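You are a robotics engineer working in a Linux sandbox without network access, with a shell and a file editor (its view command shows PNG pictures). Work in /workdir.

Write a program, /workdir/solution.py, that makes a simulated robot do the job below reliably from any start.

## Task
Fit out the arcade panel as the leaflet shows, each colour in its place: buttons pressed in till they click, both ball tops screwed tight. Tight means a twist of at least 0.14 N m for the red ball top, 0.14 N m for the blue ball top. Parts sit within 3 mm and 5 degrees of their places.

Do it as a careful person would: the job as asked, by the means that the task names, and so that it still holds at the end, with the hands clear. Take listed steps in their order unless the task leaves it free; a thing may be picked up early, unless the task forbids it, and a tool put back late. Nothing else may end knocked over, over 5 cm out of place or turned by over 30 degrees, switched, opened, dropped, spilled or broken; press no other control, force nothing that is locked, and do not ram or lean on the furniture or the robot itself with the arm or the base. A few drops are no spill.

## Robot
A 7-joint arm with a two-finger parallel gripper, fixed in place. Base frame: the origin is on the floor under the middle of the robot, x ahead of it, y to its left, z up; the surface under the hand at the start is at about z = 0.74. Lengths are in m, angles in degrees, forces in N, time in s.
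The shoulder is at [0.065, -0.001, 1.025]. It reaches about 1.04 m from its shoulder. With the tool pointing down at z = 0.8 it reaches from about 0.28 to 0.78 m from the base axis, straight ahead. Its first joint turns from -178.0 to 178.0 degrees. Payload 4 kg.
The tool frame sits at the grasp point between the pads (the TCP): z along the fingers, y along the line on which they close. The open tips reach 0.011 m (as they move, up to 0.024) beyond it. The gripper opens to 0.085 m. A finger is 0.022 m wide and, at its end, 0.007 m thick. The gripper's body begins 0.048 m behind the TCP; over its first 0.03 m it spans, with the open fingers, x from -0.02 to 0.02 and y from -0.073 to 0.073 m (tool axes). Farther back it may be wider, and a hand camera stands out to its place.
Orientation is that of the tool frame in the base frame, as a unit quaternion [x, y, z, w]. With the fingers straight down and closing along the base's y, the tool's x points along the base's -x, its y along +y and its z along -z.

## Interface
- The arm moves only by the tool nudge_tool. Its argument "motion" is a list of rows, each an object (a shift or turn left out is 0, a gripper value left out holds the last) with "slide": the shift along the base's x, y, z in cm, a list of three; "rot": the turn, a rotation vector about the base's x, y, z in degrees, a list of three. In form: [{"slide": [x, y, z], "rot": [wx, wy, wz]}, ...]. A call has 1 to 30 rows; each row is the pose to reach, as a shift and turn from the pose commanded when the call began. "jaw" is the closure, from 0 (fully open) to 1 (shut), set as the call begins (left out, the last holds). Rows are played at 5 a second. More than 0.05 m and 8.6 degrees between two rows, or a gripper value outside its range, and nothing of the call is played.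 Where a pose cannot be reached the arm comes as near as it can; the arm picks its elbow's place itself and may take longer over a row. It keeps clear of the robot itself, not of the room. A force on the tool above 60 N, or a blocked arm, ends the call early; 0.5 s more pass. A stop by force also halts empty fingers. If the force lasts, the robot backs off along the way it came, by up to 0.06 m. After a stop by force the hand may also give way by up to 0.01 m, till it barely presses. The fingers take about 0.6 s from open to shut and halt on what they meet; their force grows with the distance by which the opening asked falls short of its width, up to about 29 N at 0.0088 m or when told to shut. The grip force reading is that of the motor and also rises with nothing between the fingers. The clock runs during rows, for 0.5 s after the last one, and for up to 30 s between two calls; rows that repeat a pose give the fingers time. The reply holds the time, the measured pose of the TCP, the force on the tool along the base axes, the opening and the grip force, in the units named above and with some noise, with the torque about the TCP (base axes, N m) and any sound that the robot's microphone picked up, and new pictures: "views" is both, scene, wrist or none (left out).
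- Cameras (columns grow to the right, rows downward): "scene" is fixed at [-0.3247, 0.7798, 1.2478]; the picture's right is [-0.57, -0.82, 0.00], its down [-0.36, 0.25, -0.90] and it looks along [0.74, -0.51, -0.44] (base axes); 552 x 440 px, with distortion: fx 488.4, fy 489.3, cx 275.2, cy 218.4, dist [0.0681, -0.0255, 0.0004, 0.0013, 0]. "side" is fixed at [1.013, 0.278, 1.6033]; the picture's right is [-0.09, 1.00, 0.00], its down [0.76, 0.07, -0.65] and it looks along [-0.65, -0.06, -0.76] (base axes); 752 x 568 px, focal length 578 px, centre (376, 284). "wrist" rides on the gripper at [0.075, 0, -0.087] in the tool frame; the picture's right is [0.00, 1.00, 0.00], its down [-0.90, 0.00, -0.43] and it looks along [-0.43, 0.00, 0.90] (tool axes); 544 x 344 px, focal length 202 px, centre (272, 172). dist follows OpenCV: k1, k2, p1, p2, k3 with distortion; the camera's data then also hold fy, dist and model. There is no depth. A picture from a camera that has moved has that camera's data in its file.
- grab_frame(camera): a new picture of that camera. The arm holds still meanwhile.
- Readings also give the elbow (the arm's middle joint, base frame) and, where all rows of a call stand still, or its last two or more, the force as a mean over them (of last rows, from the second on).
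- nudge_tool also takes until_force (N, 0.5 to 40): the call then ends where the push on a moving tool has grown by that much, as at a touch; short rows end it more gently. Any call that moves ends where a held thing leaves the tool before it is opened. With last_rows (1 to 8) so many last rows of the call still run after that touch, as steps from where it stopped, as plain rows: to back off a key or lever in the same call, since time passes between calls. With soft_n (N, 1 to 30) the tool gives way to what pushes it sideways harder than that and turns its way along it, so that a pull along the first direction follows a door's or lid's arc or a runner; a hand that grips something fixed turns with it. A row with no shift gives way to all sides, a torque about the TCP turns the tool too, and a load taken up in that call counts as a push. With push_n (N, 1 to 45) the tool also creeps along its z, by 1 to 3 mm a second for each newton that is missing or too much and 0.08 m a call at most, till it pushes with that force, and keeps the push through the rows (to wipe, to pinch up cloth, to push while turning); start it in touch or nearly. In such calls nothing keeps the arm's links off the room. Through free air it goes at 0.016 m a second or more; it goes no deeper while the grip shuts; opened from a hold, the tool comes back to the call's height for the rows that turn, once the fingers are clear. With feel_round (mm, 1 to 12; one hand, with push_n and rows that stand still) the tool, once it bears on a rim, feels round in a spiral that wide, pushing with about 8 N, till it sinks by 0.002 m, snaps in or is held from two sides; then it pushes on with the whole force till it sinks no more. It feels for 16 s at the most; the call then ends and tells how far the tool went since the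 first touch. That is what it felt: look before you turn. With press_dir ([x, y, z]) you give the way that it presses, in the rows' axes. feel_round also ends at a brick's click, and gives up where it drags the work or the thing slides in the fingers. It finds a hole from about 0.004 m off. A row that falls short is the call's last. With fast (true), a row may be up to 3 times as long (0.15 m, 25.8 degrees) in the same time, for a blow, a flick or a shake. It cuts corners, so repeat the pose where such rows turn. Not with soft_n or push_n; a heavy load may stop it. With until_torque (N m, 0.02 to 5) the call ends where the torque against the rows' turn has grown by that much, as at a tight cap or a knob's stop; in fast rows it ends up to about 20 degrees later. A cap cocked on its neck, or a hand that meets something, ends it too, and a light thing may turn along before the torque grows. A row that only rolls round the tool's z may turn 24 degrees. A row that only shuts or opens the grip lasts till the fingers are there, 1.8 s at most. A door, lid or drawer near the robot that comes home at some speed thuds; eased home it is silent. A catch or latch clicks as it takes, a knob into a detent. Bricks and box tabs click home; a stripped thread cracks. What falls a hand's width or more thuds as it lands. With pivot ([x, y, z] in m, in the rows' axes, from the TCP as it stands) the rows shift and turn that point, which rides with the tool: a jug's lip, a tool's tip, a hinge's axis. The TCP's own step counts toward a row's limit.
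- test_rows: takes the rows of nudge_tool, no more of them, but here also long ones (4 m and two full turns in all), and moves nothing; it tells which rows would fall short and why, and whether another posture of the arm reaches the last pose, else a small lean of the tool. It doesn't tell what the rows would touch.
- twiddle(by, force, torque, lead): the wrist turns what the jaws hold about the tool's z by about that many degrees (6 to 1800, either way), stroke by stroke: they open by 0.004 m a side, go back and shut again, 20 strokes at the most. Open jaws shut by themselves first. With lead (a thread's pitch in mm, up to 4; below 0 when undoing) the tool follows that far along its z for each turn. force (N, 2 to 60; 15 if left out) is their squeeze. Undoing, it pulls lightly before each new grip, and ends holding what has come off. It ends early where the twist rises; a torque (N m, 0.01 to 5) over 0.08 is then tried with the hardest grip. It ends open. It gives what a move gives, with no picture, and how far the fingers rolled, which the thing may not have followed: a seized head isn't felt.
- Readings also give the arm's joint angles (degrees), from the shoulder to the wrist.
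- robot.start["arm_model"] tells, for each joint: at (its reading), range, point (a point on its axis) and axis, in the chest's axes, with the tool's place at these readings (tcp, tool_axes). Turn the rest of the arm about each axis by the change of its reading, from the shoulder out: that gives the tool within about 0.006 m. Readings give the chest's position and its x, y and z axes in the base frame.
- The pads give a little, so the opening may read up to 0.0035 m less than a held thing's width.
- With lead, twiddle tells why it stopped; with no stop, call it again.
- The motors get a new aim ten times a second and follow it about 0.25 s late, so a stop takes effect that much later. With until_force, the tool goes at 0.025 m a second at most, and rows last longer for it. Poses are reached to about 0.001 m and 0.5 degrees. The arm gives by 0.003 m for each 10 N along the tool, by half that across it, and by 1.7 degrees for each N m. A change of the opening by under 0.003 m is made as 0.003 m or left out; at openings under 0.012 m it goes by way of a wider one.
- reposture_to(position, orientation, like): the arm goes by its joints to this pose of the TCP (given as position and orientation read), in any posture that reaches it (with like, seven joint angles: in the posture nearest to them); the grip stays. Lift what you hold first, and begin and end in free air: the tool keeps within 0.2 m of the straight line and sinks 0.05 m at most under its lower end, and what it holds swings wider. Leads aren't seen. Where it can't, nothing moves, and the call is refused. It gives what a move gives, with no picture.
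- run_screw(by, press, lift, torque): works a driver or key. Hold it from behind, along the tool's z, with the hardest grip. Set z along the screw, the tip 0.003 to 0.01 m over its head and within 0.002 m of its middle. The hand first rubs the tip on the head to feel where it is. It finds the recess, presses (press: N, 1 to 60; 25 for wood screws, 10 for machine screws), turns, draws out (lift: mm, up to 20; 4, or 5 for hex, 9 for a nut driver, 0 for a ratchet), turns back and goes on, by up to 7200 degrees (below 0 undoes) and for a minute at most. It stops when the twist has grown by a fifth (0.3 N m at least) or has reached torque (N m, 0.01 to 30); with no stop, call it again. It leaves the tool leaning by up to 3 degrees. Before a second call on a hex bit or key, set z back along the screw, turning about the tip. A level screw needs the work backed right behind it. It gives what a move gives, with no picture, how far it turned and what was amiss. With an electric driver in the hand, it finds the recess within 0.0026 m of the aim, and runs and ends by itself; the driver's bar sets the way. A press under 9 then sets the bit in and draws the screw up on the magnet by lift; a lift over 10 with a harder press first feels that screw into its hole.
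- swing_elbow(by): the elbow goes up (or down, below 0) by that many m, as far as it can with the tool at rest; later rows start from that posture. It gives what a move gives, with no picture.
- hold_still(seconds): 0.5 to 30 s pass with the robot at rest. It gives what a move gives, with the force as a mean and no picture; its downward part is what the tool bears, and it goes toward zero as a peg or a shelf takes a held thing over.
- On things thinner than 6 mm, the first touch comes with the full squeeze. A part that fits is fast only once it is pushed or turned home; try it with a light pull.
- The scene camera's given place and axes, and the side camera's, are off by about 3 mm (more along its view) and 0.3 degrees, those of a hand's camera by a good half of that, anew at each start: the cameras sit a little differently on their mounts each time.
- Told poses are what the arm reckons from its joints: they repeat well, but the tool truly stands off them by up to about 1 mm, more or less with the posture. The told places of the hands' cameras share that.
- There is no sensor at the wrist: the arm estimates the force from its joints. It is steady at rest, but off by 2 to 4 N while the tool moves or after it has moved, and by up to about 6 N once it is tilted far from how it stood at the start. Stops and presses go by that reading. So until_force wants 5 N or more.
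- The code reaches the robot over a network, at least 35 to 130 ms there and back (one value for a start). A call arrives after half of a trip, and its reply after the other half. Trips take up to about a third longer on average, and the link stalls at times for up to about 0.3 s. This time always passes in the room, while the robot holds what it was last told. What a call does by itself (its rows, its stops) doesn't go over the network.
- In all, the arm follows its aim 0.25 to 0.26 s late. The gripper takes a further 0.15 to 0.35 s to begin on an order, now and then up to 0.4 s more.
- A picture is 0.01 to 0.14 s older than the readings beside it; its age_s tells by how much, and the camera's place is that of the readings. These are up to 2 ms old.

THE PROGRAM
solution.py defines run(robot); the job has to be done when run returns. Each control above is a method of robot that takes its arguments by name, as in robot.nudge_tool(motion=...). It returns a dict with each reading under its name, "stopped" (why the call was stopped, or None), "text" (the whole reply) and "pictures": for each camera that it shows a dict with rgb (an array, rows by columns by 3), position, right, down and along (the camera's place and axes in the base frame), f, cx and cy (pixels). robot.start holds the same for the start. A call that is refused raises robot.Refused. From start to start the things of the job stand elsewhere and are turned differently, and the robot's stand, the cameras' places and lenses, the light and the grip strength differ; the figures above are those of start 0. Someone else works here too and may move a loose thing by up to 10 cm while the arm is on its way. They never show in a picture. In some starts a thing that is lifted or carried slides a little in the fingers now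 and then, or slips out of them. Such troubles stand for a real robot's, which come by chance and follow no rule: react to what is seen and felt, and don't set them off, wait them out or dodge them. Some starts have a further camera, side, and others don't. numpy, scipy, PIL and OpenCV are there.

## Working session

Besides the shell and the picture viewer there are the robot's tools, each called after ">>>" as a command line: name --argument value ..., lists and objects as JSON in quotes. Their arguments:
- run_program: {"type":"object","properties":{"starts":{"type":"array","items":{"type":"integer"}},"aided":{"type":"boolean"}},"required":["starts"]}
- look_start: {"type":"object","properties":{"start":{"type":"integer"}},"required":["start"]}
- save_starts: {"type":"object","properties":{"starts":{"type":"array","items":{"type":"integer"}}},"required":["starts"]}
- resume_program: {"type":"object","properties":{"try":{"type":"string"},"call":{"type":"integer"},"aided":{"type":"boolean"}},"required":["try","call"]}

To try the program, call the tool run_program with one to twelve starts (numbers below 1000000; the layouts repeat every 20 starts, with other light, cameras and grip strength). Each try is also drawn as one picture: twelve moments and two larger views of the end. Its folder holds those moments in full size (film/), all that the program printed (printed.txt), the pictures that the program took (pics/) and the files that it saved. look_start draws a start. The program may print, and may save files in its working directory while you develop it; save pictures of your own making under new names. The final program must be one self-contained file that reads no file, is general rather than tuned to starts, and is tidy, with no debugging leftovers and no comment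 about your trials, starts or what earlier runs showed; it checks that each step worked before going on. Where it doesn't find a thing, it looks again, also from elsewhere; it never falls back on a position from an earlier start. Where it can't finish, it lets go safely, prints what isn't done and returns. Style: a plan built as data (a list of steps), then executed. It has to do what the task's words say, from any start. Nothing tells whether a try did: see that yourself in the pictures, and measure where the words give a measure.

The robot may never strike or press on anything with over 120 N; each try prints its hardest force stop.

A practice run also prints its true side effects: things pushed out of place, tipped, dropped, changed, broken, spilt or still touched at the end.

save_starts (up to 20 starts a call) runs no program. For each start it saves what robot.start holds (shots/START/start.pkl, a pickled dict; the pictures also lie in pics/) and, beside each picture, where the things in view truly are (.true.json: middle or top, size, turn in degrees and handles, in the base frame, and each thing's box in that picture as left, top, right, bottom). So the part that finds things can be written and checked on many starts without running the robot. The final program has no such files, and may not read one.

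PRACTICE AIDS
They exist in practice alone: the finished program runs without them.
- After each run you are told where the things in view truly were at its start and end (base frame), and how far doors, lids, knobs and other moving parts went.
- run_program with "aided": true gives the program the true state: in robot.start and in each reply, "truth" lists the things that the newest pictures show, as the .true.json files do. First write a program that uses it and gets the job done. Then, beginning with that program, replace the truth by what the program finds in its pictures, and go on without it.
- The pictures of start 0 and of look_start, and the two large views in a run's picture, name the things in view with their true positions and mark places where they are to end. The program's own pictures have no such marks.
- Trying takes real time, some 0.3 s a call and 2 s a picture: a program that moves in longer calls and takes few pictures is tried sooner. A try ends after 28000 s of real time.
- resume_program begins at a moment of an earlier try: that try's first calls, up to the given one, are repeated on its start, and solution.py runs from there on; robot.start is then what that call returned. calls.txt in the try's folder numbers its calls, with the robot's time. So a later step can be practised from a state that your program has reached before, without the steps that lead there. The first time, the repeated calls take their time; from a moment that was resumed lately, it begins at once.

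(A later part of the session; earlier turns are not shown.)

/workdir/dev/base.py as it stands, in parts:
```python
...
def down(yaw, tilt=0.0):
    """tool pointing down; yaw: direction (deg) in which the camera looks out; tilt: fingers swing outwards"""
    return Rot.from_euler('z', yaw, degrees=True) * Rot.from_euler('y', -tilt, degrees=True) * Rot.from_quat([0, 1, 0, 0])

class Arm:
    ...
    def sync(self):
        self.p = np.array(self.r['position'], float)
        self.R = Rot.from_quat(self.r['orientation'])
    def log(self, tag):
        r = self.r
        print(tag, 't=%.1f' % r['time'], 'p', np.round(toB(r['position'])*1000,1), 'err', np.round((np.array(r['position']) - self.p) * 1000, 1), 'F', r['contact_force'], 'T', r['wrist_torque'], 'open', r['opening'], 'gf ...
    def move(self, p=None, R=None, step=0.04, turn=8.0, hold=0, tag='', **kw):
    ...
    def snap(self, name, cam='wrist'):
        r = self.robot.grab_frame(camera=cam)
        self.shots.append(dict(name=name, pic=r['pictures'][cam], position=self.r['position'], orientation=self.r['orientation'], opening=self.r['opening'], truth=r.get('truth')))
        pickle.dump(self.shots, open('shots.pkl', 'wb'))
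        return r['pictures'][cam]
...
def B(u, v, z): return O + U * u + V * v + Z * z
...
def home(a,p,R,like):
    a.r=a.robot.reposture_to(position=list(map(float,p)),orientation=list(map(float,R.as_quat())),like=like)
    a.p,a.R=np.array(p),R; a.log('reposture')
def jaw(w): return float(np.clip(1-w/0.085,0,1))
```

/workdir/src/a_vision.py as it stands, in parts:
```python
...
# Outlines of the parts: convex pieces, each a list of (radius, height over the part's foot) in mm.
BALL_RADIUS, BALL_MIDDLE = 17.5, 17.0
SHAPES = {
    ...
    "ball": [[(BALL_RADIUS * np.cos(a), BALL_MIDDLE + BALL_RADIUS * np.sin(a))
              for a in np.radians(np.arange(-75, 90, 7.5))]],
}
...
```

View /workdir/pics/m1.png

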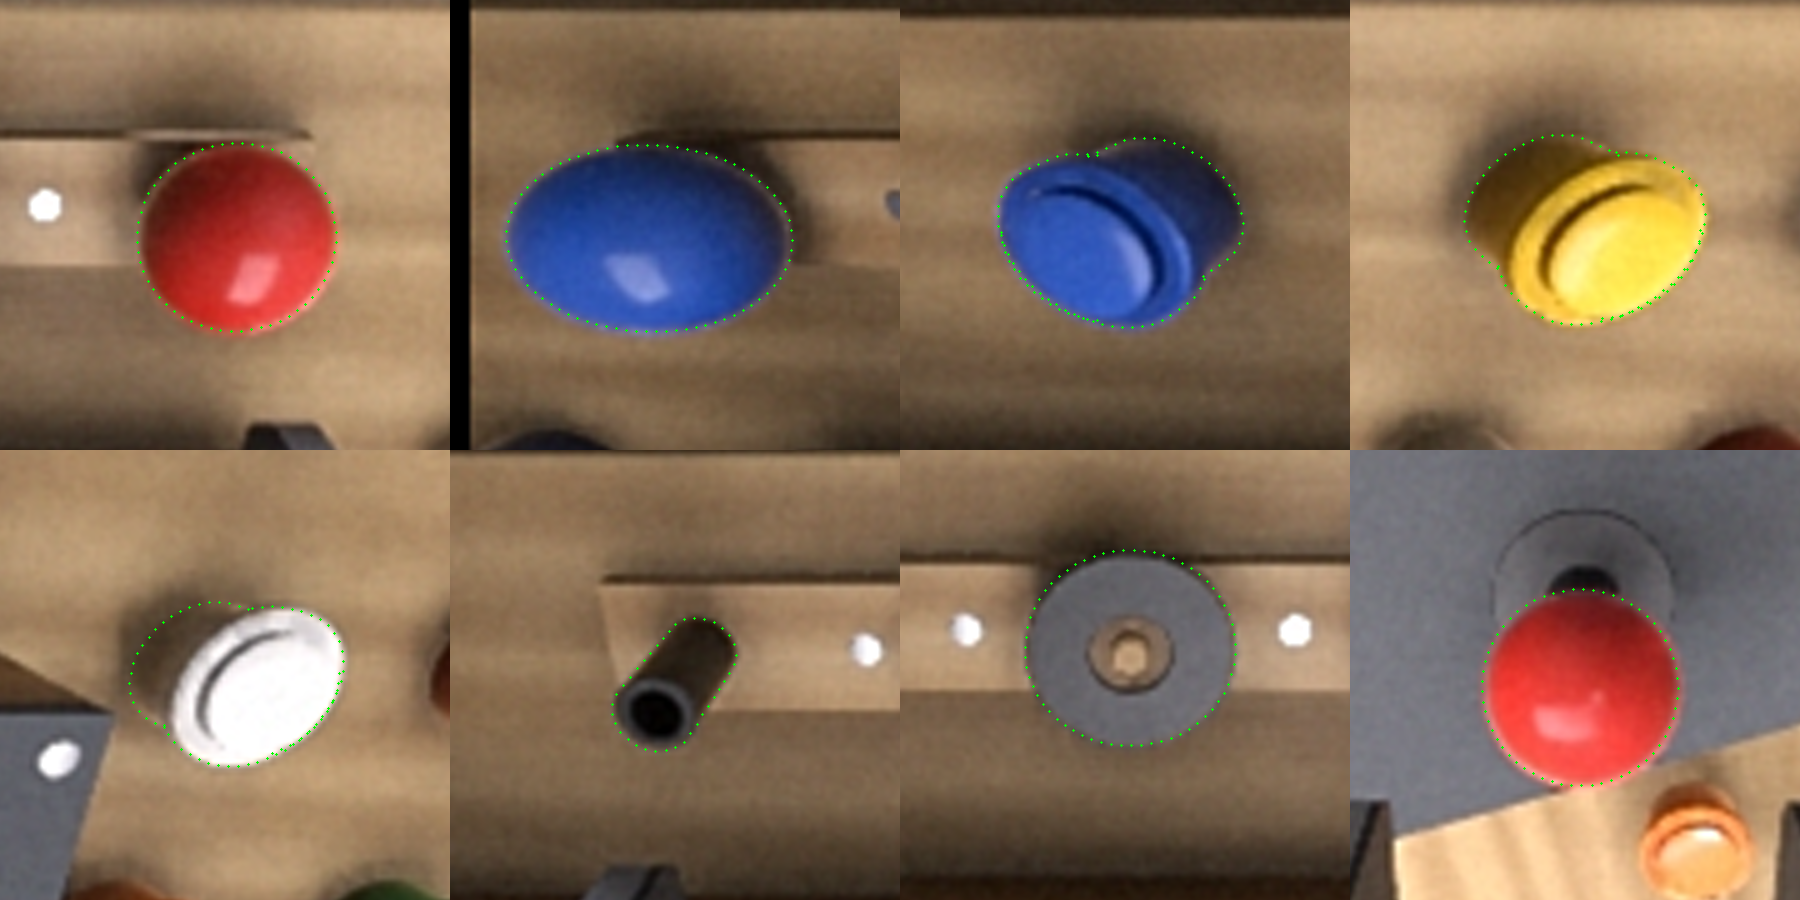

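```bash
cd /workdir; sed -i 's/BALL_RADIUS, BALL_MIDDLE = 17.5, 17.0/BALL_RADIUS, BALL_MIDDLE = 17.5, 15.5/; s/np.arange(-75, 90, 7.5)/np.arange(-62, 90, 7.5)/' src/a_vision.py; sed -i "s/print(tag, 't=%.1f' % r\['time'\],/print(tag, 't=%.1f wall=%.0f' % (r['time'], time.time()%10000),/" dev/base.py; cat > dev/e5.py <<'E'
def Pn(u,v,z): return B(-0.0002+u/1000,0.1553+v/1000,0.827+z/1000)
def Bd(u,v,z): return B(-0.0002+u/1000,v/1000,0.757+z/1000)
def run(robot):
    a = Arm(robot)
    odd=robot.start['position'][0]>0.3
    home(a,B(-0.2,0.05,1.0),down(-135),[60,25,0,75,0,80,0])
    a.move(Bd(-221,0,90),jaw=jaw(0.052),hold=1); a.snap('overball'); a.move(Bd(-221,0,36),hold=1); a.move(jaw=1.0,hold=1,tag='X ball'); a.snap('ball')
    a.move(Bd(-221,0,60),step=0.005); a.move(Bd(-221,0,170)); a.move(Pn(-195,-11,100)); a.move(Pn(-195,-11,70),hold=1)
    a.move(Pn(-195,-11,52),step=0.002,until_force=5,tag='X ball down'); a.snap('ballon')
    for k in range(6):
        a.r=robot.twiddle(by=1800,force=15,torque=0.3 if odd else 0.2,lead=1.0); a.sync(); a.log('X twiddle'); a.snap('tw%d'%k)
        if a.r['stopped']: break
    a.move(R=down(-90)); a.move(R=down(-135));a.move(jaw=1.0,hold=3,tag='X still')
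    for k in range(20):
        a.move(R=Rot.from_euler('z',-1 if k<8 else -4,degrees=True)*a.R,tag='X twist %d'%k)
    a.move(jaw=jaw(0.05),hold=1,tag='X open'); a.snap('tight')
E
cat dev/base.py dev/e5.py > solution.py
```

```text
(no output)
```

>>> run_program --starts '[0,1]' --aided true

```text
start 0: the program ran to its end; ended at 217 s after 43 calls; force stops 0; side effects: none; picture: runs/007_start0/film.png
truly, at the start (base frame, m): shaft sleeve middle [0.275, 0.316, 0.778], turned 45.0 degrees; dust disc middle [0.228, 0.362, 0.774], turned 45.0 degrees; shaft sleeve middle [0.401, 0.19, 0.778], turned 45.0 degrees; dust disc middle [0.447, 0.143, 0.774], turned 45.0 degrees; red arcade button middle [0.65, 0.141, 0.771], turned 45.0 degrees; yellow arcade button middle [0.551, 0.042, 0.771], turned 45.0 degrees; green arcade button middle [0.601, -0.007, 0.771], turned 45.0 degrees; blue arcade button middle [0.338, 0.253, 0.771], turned 45.0 degrees; white arcade button middle [0.65, 0.042, 0.771], turned 45.0 degrees; purple arcade button middle [0.077, 0.516, 0.771], turned 45.0 degrees; green arcade button middle [0.176, 0.615, 0.771], turned 45.0 degrees; white arcade button middle [0.176, 0.516, 0.771], turned 45.0 degrees; red arcade button middle [0.127, 0.565, 0.771], turned 45.0 degrees; yellow arcade button middle [0.127, 0.466, 0.771], turned 45.0 degrees; purple arcade button middle [0.7, 0.092, 0.771], turned 45.0 degrees; blue arcade button middle [0.601, 0.092, 0.771], turned 45.0 degrees
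truly, at the end (base frame, m): shaft sleeve middle [0.275, 0.316, 0.778], turned 45.0 degrees; dust disc middle [0.228, 0.362, 0.774], turned 45.0 degrees; shaft sleeve middle [0.401, 0.19, 0.778], turned 45.0 degrees; dust disc middle [0.447, 0.143, 0.774], turned 45.0 degrees; red arcade button middle [0.65, 0.141, 0.771], turned 45.0 degrees; yellow arcade button middle [0.551, 0.042, 0.771], turned 45.0 degrees; green arcade button middle [0.601, -0.007, 0.771], turned 45.0 degrees; blue arcade button middle [0.338, 0.253, 0.771], turned 45.0 degrees; white arcade button middle [0.65, 0.042, 0.771], turned 45.0 degrees; purple arcade button middle [0.077, 0.516, 0.771], turned 45.0 degrees; green arcade button middle [0.176, 0.615, 0.771], turned 45.0 degrees; white arcade button middle [0.176, 0.516, 0.771], turned 45.0 degrees; red arcade button middle [0.127, 0.565, 0.771], turned 45.0 degrees; yellow arcade button middle [0.127, 0.466, 0.771], turned 45.0 degrees; purple arcade button middle [0.7, 0.092, 0.771], turned 45.0 degrees; blue arcade button middle [0.601, 0.092, 0.771], turned 45.0 degrees
 gf 29.1  
X twist 3 t=202.6 wall=7976 p [-194.9  144.1  890.2] err [ 0.  -0.2  0.4] F [0.3, 2.1, 0.0] T [-0.35, -0.05, 0.4] open 0.0347 gf 28.8  
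X twist 4 t=203.4 wall=7979 p [-194.9  144.1  890.2] err [ 0.  -0.2  0.4] F [0.3, 2.3, -0.1] T [-0.32, 0.06, 0.34] open 0.0347 gf 28.6  
X twist 5 t=204.2 wall=7981 p [-194.9  144.1  890.2] err [ 0.  -0.2  0.4] F [0.7, 1.9, 0.0] T [-0.33, 0.13, 0.44] open 0.0347 gf 28.9  
X twist 6 t=205.0 wall=7984 p [-194.9  144.1  890.2] err [ 0.  -0.2  0.4] F [0.4, 1.9, -0.2] T [-0.31, 0.14, 0.51] open 0.0347 gf 28.5  
X twist 7 t=205.9 wall=7988 p [-194.9  144.1  890.2] err [ 0.  -0.2  0.4] F [0.5, 2.0, 0.0] T [-0.32, -0.04, 0.87] open 0.0347 gf 28.7  
X twist 8 t=206.7 wall=7991 p [-194.9  144.1  890.1] err [ 0.  -0.2  0.3] F [0.4, 1.4, 0.4] T [-0.17, 0.26, 0.64] open 0.0347 gf 28.3  
X twist 9 t=207.5 wall=7993 p [-194.9  144.   890.1] err [-0.1 -0.2  0.3] F [0.4, 1.4, 0.4] T [-0.21, 0.11, 0.52] open 0.0344 gf 28.6  
X twist 10 t=208.3 wall=7995 p [-194.9  144.   890. ] err [-0.1 -0.2  0.2] F [1.0, 1.0, 0.2] T [-0.09, 0.19, 0.51] open 0.0339 gf 29.0  
X twist 11 t=209.2 wall=7998 p [-195.  144.  890.] err [-0.2 -0.2  0.2] F [0.9, 1.3, 0.1] T [-0.24, 0.18, 0.83] open 0.0339 gf 28.9  
X twist 12 t=210.0 wall=8001 p [-195.1  144.   889.9] err [-0.2 -0.1  0.1] F [1.0, 0.8, -0.1] T [0.05, 0.18, 0.96] open 0.0344 gf 28.8  
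X twist 13 t=210.8 wall=8003 p [-195.2  144.   889.8] err [-0.3 -0.1  0. ] F [0.8, 0.0, -0.4] T [-0.03, 0.22, 0.7] open 0.0347 gf 28.2  
X twist 14 t=211.6 wall=8005 p [-195.2  143.9  889.7] err [-0.4 -0.1 -0.1] F [0.4, 0.1, 0.3] T [-0.02, 0.12, 0.58] open 0.0347 gf 28.5  
X twist 15 t=212.4 wall=8008 p [-195.3  144.   889.7] err [-0.4  0.  -0.1] F [1.0, 1.0, 0.2] T [-0.19, 0.16, 0.6] open 0.0347 gf 28.6  
X twist 16 t=213.2 wall=8010 p [-195.1  144.2  889.6] err [-0.1  0.  -0.2] F [1.5, 0.6, -0.1] T [-0.16, 0.1, 0.44] open 0.0344 gf 28.6  
X twist 17 t=213.9 wall=8013 p [-195.   144.4  889.6] err [ 0.1  0.1 -0.2] F [0.6, -0.6, 1.0] T [0.12, 0.12, 0.56] open 0.0339 gf 29.2  
X twist 18 t=214.7 wall=8015 p [-195.   144.4  889.6] err [ 0.1  0.1 -0.2] F [0.8, -1.1, 1.2] T [0.08, 0.24, 0.62] open 0.0336 gf 29.3  
X twist 19 t=215.5 wall=8018 p [-195.   144.4  889.5] err [ 0.1  0.1 -0.3] F [0.8, -0.4, 1.2] T [0.06, 0.01, 0.75] open 0.0339 gf 28.6  
X open t=216.9 wall=8021 p [-195.1  144.3  889.5] err [ 0.   0.1 -0.3] F [0.1, 0.3, 0.8] T [-0.01, -0.04, 0.07] open 0.0504 gf 0.0  {'mean force': [0.34, -0.01, 0.96]}

start 1: the program ran to its end; ended at 218 s after 43 calls; force stops 0; side effects: none; picture: runs/007_start1/film.png
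truly, at the start (base frame, m): shaft sleeve middle [0.275, 0.316, 0.778], turned 45.0 degrees; dust disc middle [0.228, 0.362, 0.774], turned 45.0 degrees; shaft sleeve middle [0.401, 0.19, 0.778], turned 45.0 degrees; dust disc middle [0.447, 0.143, 0.774], turned 45.0 degrees; red arcade button middle [0.65, 0.141, 0.771], turned 45.0 degrees; yellow arcade button middle [0.551, 0.042, 0.771], turned 45.0 degrees; green arcade button middle [0.601, -0.008, 0.771], turned 45.0 degrees; blue arcade button middle [0.338, 0.253, 0.771], turned 45.0 degrees; white arcade button middle [0.65, 0.042, 0.771], turned 45.0 degrees; purple arcade button middle [0.078, 0.516, 0.771], turned 45.0 degrees; green arcade button middle [0.177, 0.615, 0.771], turned 45.0 degrees; white arcade button middle [0.177, 0.516, 0.771], turned 45.0 degrees; red arcade button middle [0.127, 0.565, 0.771], turned 45.0 degrees; yellow arcade button middle [0.127, 0.466, 0.771], turned 45.0 degrees; purple arcade button middle [0.7, 0.091, 0.771], turned 45.0 degrees; blue arcade button middle [0.601, 0.091, 0.771], turned 45.0 degrees
truly, at the end (base frame, m): shaft sleeve middle [0.275, 0.316, 0.778], turned 45.0 degrees; dust disc middle [0.228, 0.362, 0.774], turned 45.0 degrees; shaft sleeve middle [0.401, 0.19, 0.778], turned 45.0 degrees; dust disc middle [0.447, 0.143, 0.774], turned 45.0 degrees; red arcade button middle [0.65, 0.141, 0.771], turned 45.0 degrees; yellow arcade button middle [0.551, 0.042, 0.771], turned 45.0 degrees; green arcade button middle [0.601, -0.008, 0.771], turned 45.0 degrees; blue arcade button middle [0.338, 0.253, 0.771], turned 45.0 degrees; white arcade button middle [0.65, 0.042, 0.771], turned 45.0 degrees; purple arcade button middle [0.078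, 0.516, 0.771], turned 45.0 degrees; green arcade button middle [0.177, 0.615, 0.771], turned 45.0 degrees; white arcade button middle [0.177, 0.516, 0.771], turned 45.0 degrees; red arcade button middle [0.127, 0.565, 0.771], turned 45.0 degrees; yellow arcade button middle [0.127, 0.466, 0.771], turned 45.0 degrees; purple arcade button middle [0.7, 0.091, 0.771], turned 45.0 degrees; blue arcade button middle [0.601, 0.091, 0.771], turned 45.0 degrees
33.1  
X twist 3 t=204.4 wall=7993 p [-194.9  144.2  889.6] err [-0.2  0.1  0.6] F [0.1, -1.4, 2.6] T [0.21, -0.1, 0.63] open 0.0347 gf 33.0  
X twist 4 t=205.2 wall=7995 p [-194.9  144.2  889.6] err [-0.2  0.1  0.6] F [1.8, -0.9, 3.1] T [0.08, 0.2, 0.62] open 0.0347 gf 32.8  
X twist 5 t=205.9 wall=7998 p [-194.9  144.1  889.5] err [-0.3  0.   0.5] F [1.8, -1.0, 1.5] T [0.2, 0.25, 0.49] open 0.0347 gf 32.5  
X twist 6 t=206.7 wall=8000 p [-194.9  144.1  889.5] err [-0.3  0.   0.5] F [1.6, -2.5, 0.5] T [0.45, 0.19, 0.52] open 0.0347 gf 32.3  
X twist 7 t=207.4 wall=8003 p [-194.9  144.1  889.5] err [-0.3  0.   0.5] F [0.5, -0.8, 0.3] T [0.21, 0.09, 0.49] open 0.0347 gf 33.4  
X twist 8 t=208.2 wall=8005 p [-194.9  144.1  889.4] err [-0.3  0.   0.4] F [2.1, -2.4, 2.2] T [0.4, 0.27, 0.51] open 0.0347 gf 32.6  
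X twist 9 t=208.9 wall=8008 p [-194.9  144.   889.4] err [-0.4 -0.1  0.4] F [0.2, -4.0, 0.1] T [0.6, -0.06, 0.31] open 0.0343 gf 32.6  
X twist 10 t=209.6 wall=8010 p [-194.9  144.   889.3] err [-0.4 -0.1  0.3] F [1.8, -0.8, 1.6] T [0.2, 0.17, 0.37] open 0.0339 gf 32.9  
X twist 11 t=210.4 wall=8012 p [-194.9  144.   889.3] err [-0.4 -0.1  0.3] F [0.4, -3.9, 2.2] T [0.52, -0.12, 0.65] open 0.0339 gf 33.1  
X twist 12 t=211.1 wall=8015 p [-194.9  143.9  889.2] err [-0.5 -0.1  0.2] F [0.3, -2.2, 1.6] T [0.3, -0.19, 0.68] open 0.0343 gf 32.7  
X twist 13 t=211.8 wall=8017 p [-194.9  143.8  889.1] err [-0.5 -0.2  0.1] F [-0.1, -0.6, -0.7] T [0.1, -0.06, 0.57] open 0.0347 gf 33.0  
X twist 14 t=212.6 wall=8020 p [-194.9  143.8  889. ] err [-0.5 -0.2  0. ] F [0.1, -2.4, 0.5] T [0.39, 0.04, 0.47] open 0.0347 gf 32.8  
X twist 15 t=213.3 wall=8022 p [-195.   143.7  888.9] err [-0.7 -0.2 -0.1] F [-1.0, -2.5, 1.2] T [0.32, -0.11, 0.51] open 0.0347 gf 33.3  
X twist 16 t=214.1 wall=8024 p [-195.   143.7  888.9] err [-0.7 -0.2 -0.1] F [1.4, -1.9, 0.5] T [0.24, 0.17, 0.39] open 0.0343 gf 32.5  
X twist 17 t=214.8 wall=8026 p [-194.9  143.9  888.9] err [-0.5 -0.1 -0.1] F [0.8, -0.7, 0.5] T [0.15, 0.06, 0.42] open 0.0339 gf 32.6  
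X twist 18 t=215.6 wall=8029 p [-194.9  143.9  888.9] err [-0.5 -0.1 -0.1] F [-0.1, -2.5, 1.0] T [0.25, -0.1, 0.53] open 0.0336 gf 32.8  
X twist 19 t=216.3 wall=8031 p [-195.2  143.8  888.8] err [-0.8  0.  -0.2] F [1.5, -2.5, 1.7] T [0.35, 0.21, 0.71] open 0.0339 gf 32.4  
X open t=217.7 wall=8033 p [-194.7  144.1  888.9] err [-0.2 -0.1 -0.1] F [-0.8, -1.7, 1.4] T [0.28, -0.12, 0.05] open 0.0504 gf 0.0  {'mean force': [0.07, -2.06, 1.18]}
```

```bash
cd /workdir; for r in runs/007* runs/008*; do echo $r; grep -E '^ *X' $r/printed.txt | sed "s/the force on the tool changed by as much as was asked; the commanded pose now lies on the row's line, as far along as the tool got//g; s/err \[[^]]*\]//" | cut -c1-230; done
```

```text
runs/007_start0
X ball t=11.3 wall=7580 p [-221.3    0.1  793.1]  F [2.5, -0.6, -0.3] T [0.14, 0.51, 0.11] open 0.0347 gf 28.9  {'mean force': [2.48, -0.55, -0.34]}
X ball down t=18.1 wall=7595 p [-195.   145.   892.9]  F [0.9, 0.6, 0.1] T [-0.16, 0.35, 0.01] open 0.0347 gf 29.1 stopped in row 4:  {'stopped in row 4': ""}
X twiddle t=81.5 wall=7724 p [-194.9  144.6  891.4]  F [1.5, -0.3, -0.2] T [0.16, 0.32, -0.02] open 0.0509 gf 0.1  {'mean force': [1.49, -0.3, -0.19], 'fingers rolled': 890.0, 'strokes': 6}
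X twiddle t=142.0 wall=7853 p [-195.   144.5  890. ]  F [1.0, 2.0, 1.2] T [-0.34, 0.2, 0.11] open 0.0509 gf 0.1  {'mean force': [1.04, 1.95, 1.12], 'fingers rolled': 720.0, 'strokes': 5}
X twiddle t=194.6 wall=7957 p [-195.   144.2  889.8]  F [1.0, 1.1, -0.2] T [-0.14, 0.12, 0.1] open 0.0512 gf 0.0 the twist at the wrist rose to the torque asked for {'mean force': [0.86, 1.1, -0.2], 'fingers rolled': 399.0, 'strok
X still t=199.4 wall=7967 p [-194.8  144.2  890.2]  F [0.9, 1.4, 0.1] T [-0.28, 0.17, 0.14] open 0.0347 gf 28.3  {'mean force': [0.73, 1.44, -0.02]}
X twist 0 t=200.2 wall=7969 p [-194.9  144.1  890.2]  F [0.8, 1.8, -0.2] T [-0.34, 0.04, 0.41] open 0.0347 gf 28.6  
X twist 1 t=201.0 wall=7972 p [-194.9  144.1  890.2]  F [0.4, 1.8, 0.2] T [-0.26, 0.06, 0.47] open 0.0347 gf 28.3  
X twist 2 t=201.8 wall=7974 p [-194.9  144.1  890.2]  F [0.4, 1.9, 0.4] T [-0.26, 0.13, 0.46] open 0.0347 gf 29.1  
X twist 3 t=202.6 wall=7976 p [-194.9  144.1  890.2]  F [0.3, 2.1, 0.0] T [-0.35, -0.05, 0.4] open 0.0347 gf 28.8  
X twist 4 t=203.4 wall=7979 p [-194.9  144.1  890.2]  F [0.3, 2.3, -0.1] T [-0.32, 0.06, 0.34] open 0.0347 gf 28.6  
X twist 5 t=204.2 wall=7981 p [-194.9  144.1  890.2]  F [0.7, 1.9, 0.0] T [-0.33, 0.13, 0.44] open 0.0347 gf 28.9  
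X twist 6 t=205.0 wall=7984 p [-194.9  144.1  890.2]  F [0.4, 1.9, -0.2] T [-0.31, 0.14, 0.51] open 0.0347 gf 28.5  
X twist 7 t=205.9 wall=7988 p [-194.9  144.1  890.2]  F [0.5, 2.0, 0.0] T [-0.32, -0.04, 0.87] open 0.0347 gf 28.7  
X twist 8 t=206.7 wall=7991 p [-194.9  144.1  890.1]  F [0.4, 1.4, 0.4] T [-0.17, 0.26, 0.64] open 0.0347 gf 28.3  
X twist 9 t=207.5 wall=7993 p [-194.9  144.   890.1]  F [0.4, 1.4, 0.4] T [-0.21, 0.11, 0.52] open 0.0344 gf 28.6  
X twist 10 t=208.3 wall=7995 p [-194.9  144.   890. ]  F [1.0, 1.0, 0.2] T [-0.09, 0.19, 0.51] open 0.0339 gf 29.0  
X twist 11 t=209.2 wall=7998 p [-195.  144.  890.]  F [0.9, 1.3, 0.1] T [-0.24, 0.18, 0.83] open 0.0339 gf 28.9  
X twist 12 t=210.0 wall=8001 p [-195.1  144.   889.9]  F [1.0, 0.8, -0.1] T [0.05, 0.18, 0.96] open 0.0344 gf 28.8  
X twist 13 t=210.8 wall=8003 p [-195.2  144.   889.8]  F [0.8, 0.0, -0.4] T [-0.03, 0.22, 0.7] open 0.0347 gf 28.2  
X twist 14 t=211.6 wall=8005 p [-195.2  143.9  889.7]  F [0.4, 0.1, 0.3] T [-0.02, 0.12, 0.58] open 0.0347 gf 28.5  
X twist 15 t=212.4 wall=8008 p [-195.3  144.   889.7]  F [1.0, 1.0, 0.2] T [-0.19, 0.16, 0.6] open 0.0347 gf 28.6  
X twist 16 t=213.2 wall=8010 p [-195.1  144.2  889.6]  F [1.5, 0.6, -0.1] T [-0.16, 0.1, 0.44] open 0.0344 gf 28.6  
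X twist 17 t=213.9 wall=8013 p [-195.   144.4  889.6]  F [0.6, -0.6, 1.0] T [0.12, 0.12, 0.56] open 0.0339 gf 29.2  
X twist 18 t=214.7 wall=8015 p [-195.   144.4  889.6]  F [0.8, -1.1, 1.2] T [0.08, 0.24, 0.62] open 0.0336 gf 29.3  
X twist 19 t=215.5 wall=8018 p [-195.   144.4  889.5]  F [0.8, -0.4, 1.2] T [0.06, 0.01, 0.75] open 0.0339 gf 28.6  
X open t=216.9 wall=8021 p [-195.1  144.3  889.5]  F [0.1, 0.3, 0.8] T [-0.01, -0.04, 0.07] open 0.0504 gf 0.0  {'mean force': [0.34, -0.01, 0.96]}
runs/007_start1
X ball t=13.2 wall=7583 p [-220.8   -0.5  793. ]  F [0.0, -2.0, 1.9] T [0.35, -0.05, 0.13] open 0.0347 gf 32.7  {'mean force': [0.03, -2.04, 1.89]}
X ball down t=19.6 wall=7596 p [-194.7  144.6  892.7]  F [0.2, -2.4, 1.2] T [0.32, -0.02, 0.08] open 0.0347 gf 32.8 stopped in row 4:  {'stopped in row 4': ""}
X twiddle t=83.5 wall=7737 p [-194.7  143.8  891. ]  F [-0.3, -0.9, 1.3] T [0.23, -0.13, 0.12] open 0.0508 gf 0.0  {'mean force': [-0.23, -0.65, 1.25], 'fingers rolled': 890.0, 'strokes': 6}
X twiddle t=144.0 wall=7865 p [-194.8  144.2  889.8]  F [-0.5, -1.7, 0.3] T [0.22, -0.1, 0.02] open 0.0508 gf 0.0  {'mean force': [-0.48, -1.75, 0.25], 'fingers rolled': 720.0, 'strokes': 5}
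X twiddle t=196.6 wall=7974 p [-194.7  144.3  889. ]  F [0.2, -2.1, -0.1] T [0.28, 0.03, 0.09] open 0.0504 gf 0.0 the twist at the wrist rose to the torque asked for {'mean force': [0.18, -2.18, -0.31], 'fingers rolled': 399.0, 's
X still t=201.5 wall=7983 p [-194.9  144.1  889.7]  F [1.4, -1.6, 0.8] T [0.23, 0.08, -0.01] open 0.0347 gf 32.6  {'mean force': [1.16, -1.41, 0.92]}
X twist 0 t=202.2 wall=7986 p [-194.9  144.1  889.7]  F [0.6, -1.4, 2.4] T [0.21, 0.03, 0.21] open 0.0347 gf 32.7  
X twist 1 t=203.0 wall=7988 p [-194.9  144.1  889.7]  F [0.6, -0.4, 3.1] T [0.06, 0.04, 0.42] open 0.0347 gf 32.6  
X twist 2 t=203.7 wall=7991 p [-194.9  144.2  889.7]  F [1.1, -1.5, 3.6] T [0.27, 0.06, 0.61] open 0.0347 gf 33.1  
X twist 3 t=204.4 wall=7993 p [-194.9  144.2  889.6]  F [0.1, -1.4, 2.6] T [0.21, -0.1, 0.63] open 0.0347 gf 33.0  
X twist 4 t=205.2 wall=7995 p [-194.9  144.2  889.6]  F [1.8, -0.9, 3.1] T [0.08, 0.2, 0.62] open 0.0347 gf 32.8  
X twist 5 t=205.9 wall=7998 p [-194.9  144.1  889.5]  F [1.8, -1.0, 1.5] T [0.2, 0.25, 0.49] open 0.0347 gf 32.5  
X twist 6 t=206.7 wall=8000 p [-194.9  144.1  889.5]  F [1.6, -2.5, 0.5] T [0.45, 0.19, 0.52] open 0.0347 gf 32.3  
X twist 7 t=207.4 wall=8003 p [-194.9  144.1  889.5]  F [0.5, -0.8, 0.3] T [0.21, 0.09, 0.49] open 0.0347 gf 33.4  
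X twist 8 t=208.2 wall=8005 p [-194.9  144.1  889.4]  F [2.1, -2.4, 2.2] T [0.4, 0.27, 0.51] open 0.0347 gf 32.6  
X twist 9 t=208.9 wall=8008 p [-194.9  144.   889.4]  F [0.2, -4.0, 0.1] T [0.6, -0.06, 0.31] open 0.0343 gf 32.6  
X twist 10 t=209.6 wall=8010 p [-194.9  144.   889.3]  F [1.8, -0.8, 1.6] T [0.2, 0.17, 0.37] open 0.0339 gf 32.9  
X twist 11 t=210.4 wall=8012 p [-194.9  144.   889.3]  F [0.4, -3.9, 2.2] T [0.52, -0.12, 0.65] open 0.0339 gf 33.1  
X twist 12 t=211.1 wall=8015 p [-194.9  143.9  889.2]  F [0.3, -2.2, 1.6] T [0.3, -0.19, 0.68] open 0.0343 gf 32.7  
X twist 13 t=211.8 wall=8017 p [-194.9  143.8  889.1]  F [-0.1, -0.6, -0.7] T [0.1, -0.06, 0.57] open 0.0347 gf 33.0  
X twist 14 t=212.6 wall=8020 p [-194.9  143.8  889. ]  F [0.1, -2.4, 0.5] T [0.39, 0.04, 0.47] open 0.0347 gf 32.8  
X twist 15 t=213.3 wall=8022 p [-195.   143.7  888.9]  F [-1.0, -2.5, 1.2] T [0.32, -0.11, 0.51] open 0.0347 gf 33.3  
X twist 16 t=214.1 wall=8024 p [-195.   143.7  888.9]  F [1.4, -1.9, 0.5] T [0.24, 0.17, 0.39] open 0.0343 gf 32.5  
X twist 17 t=214.8 wall=8026 p [-194.9  143.9  888.9]  F [0.8, -0.7, 0.5] T [0.15, 0.06, 0.42] open 0.0339 gf 32.6  
X twist 18 t=215.6 wall=8029 p [-194.9  143.9  888.9]  F [-0.1, -2.5, 1.0] T [0.25, -0.1, 0.53] open 0.0336 gf 32.8  
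X twist 19 t=216.3 wall=8031 p [-195.2  143.8  888.8]  F [1.5, -2.5, 1.7] T [0.35, 0.21, 0.71] open 0.0339 gf 32.4  
X open t=217.7 wall=8033 p [-194.7  144.1  888.9]  F [-0.8, -1.7, 1.4] T [0.28, -0.12, 0.05] open 0.0504 gf 0.0  {'mean force': [0.07, -2.06, 1.18]}
runs/008*grep: runs/008*/printed.txt: No such file or directory
```

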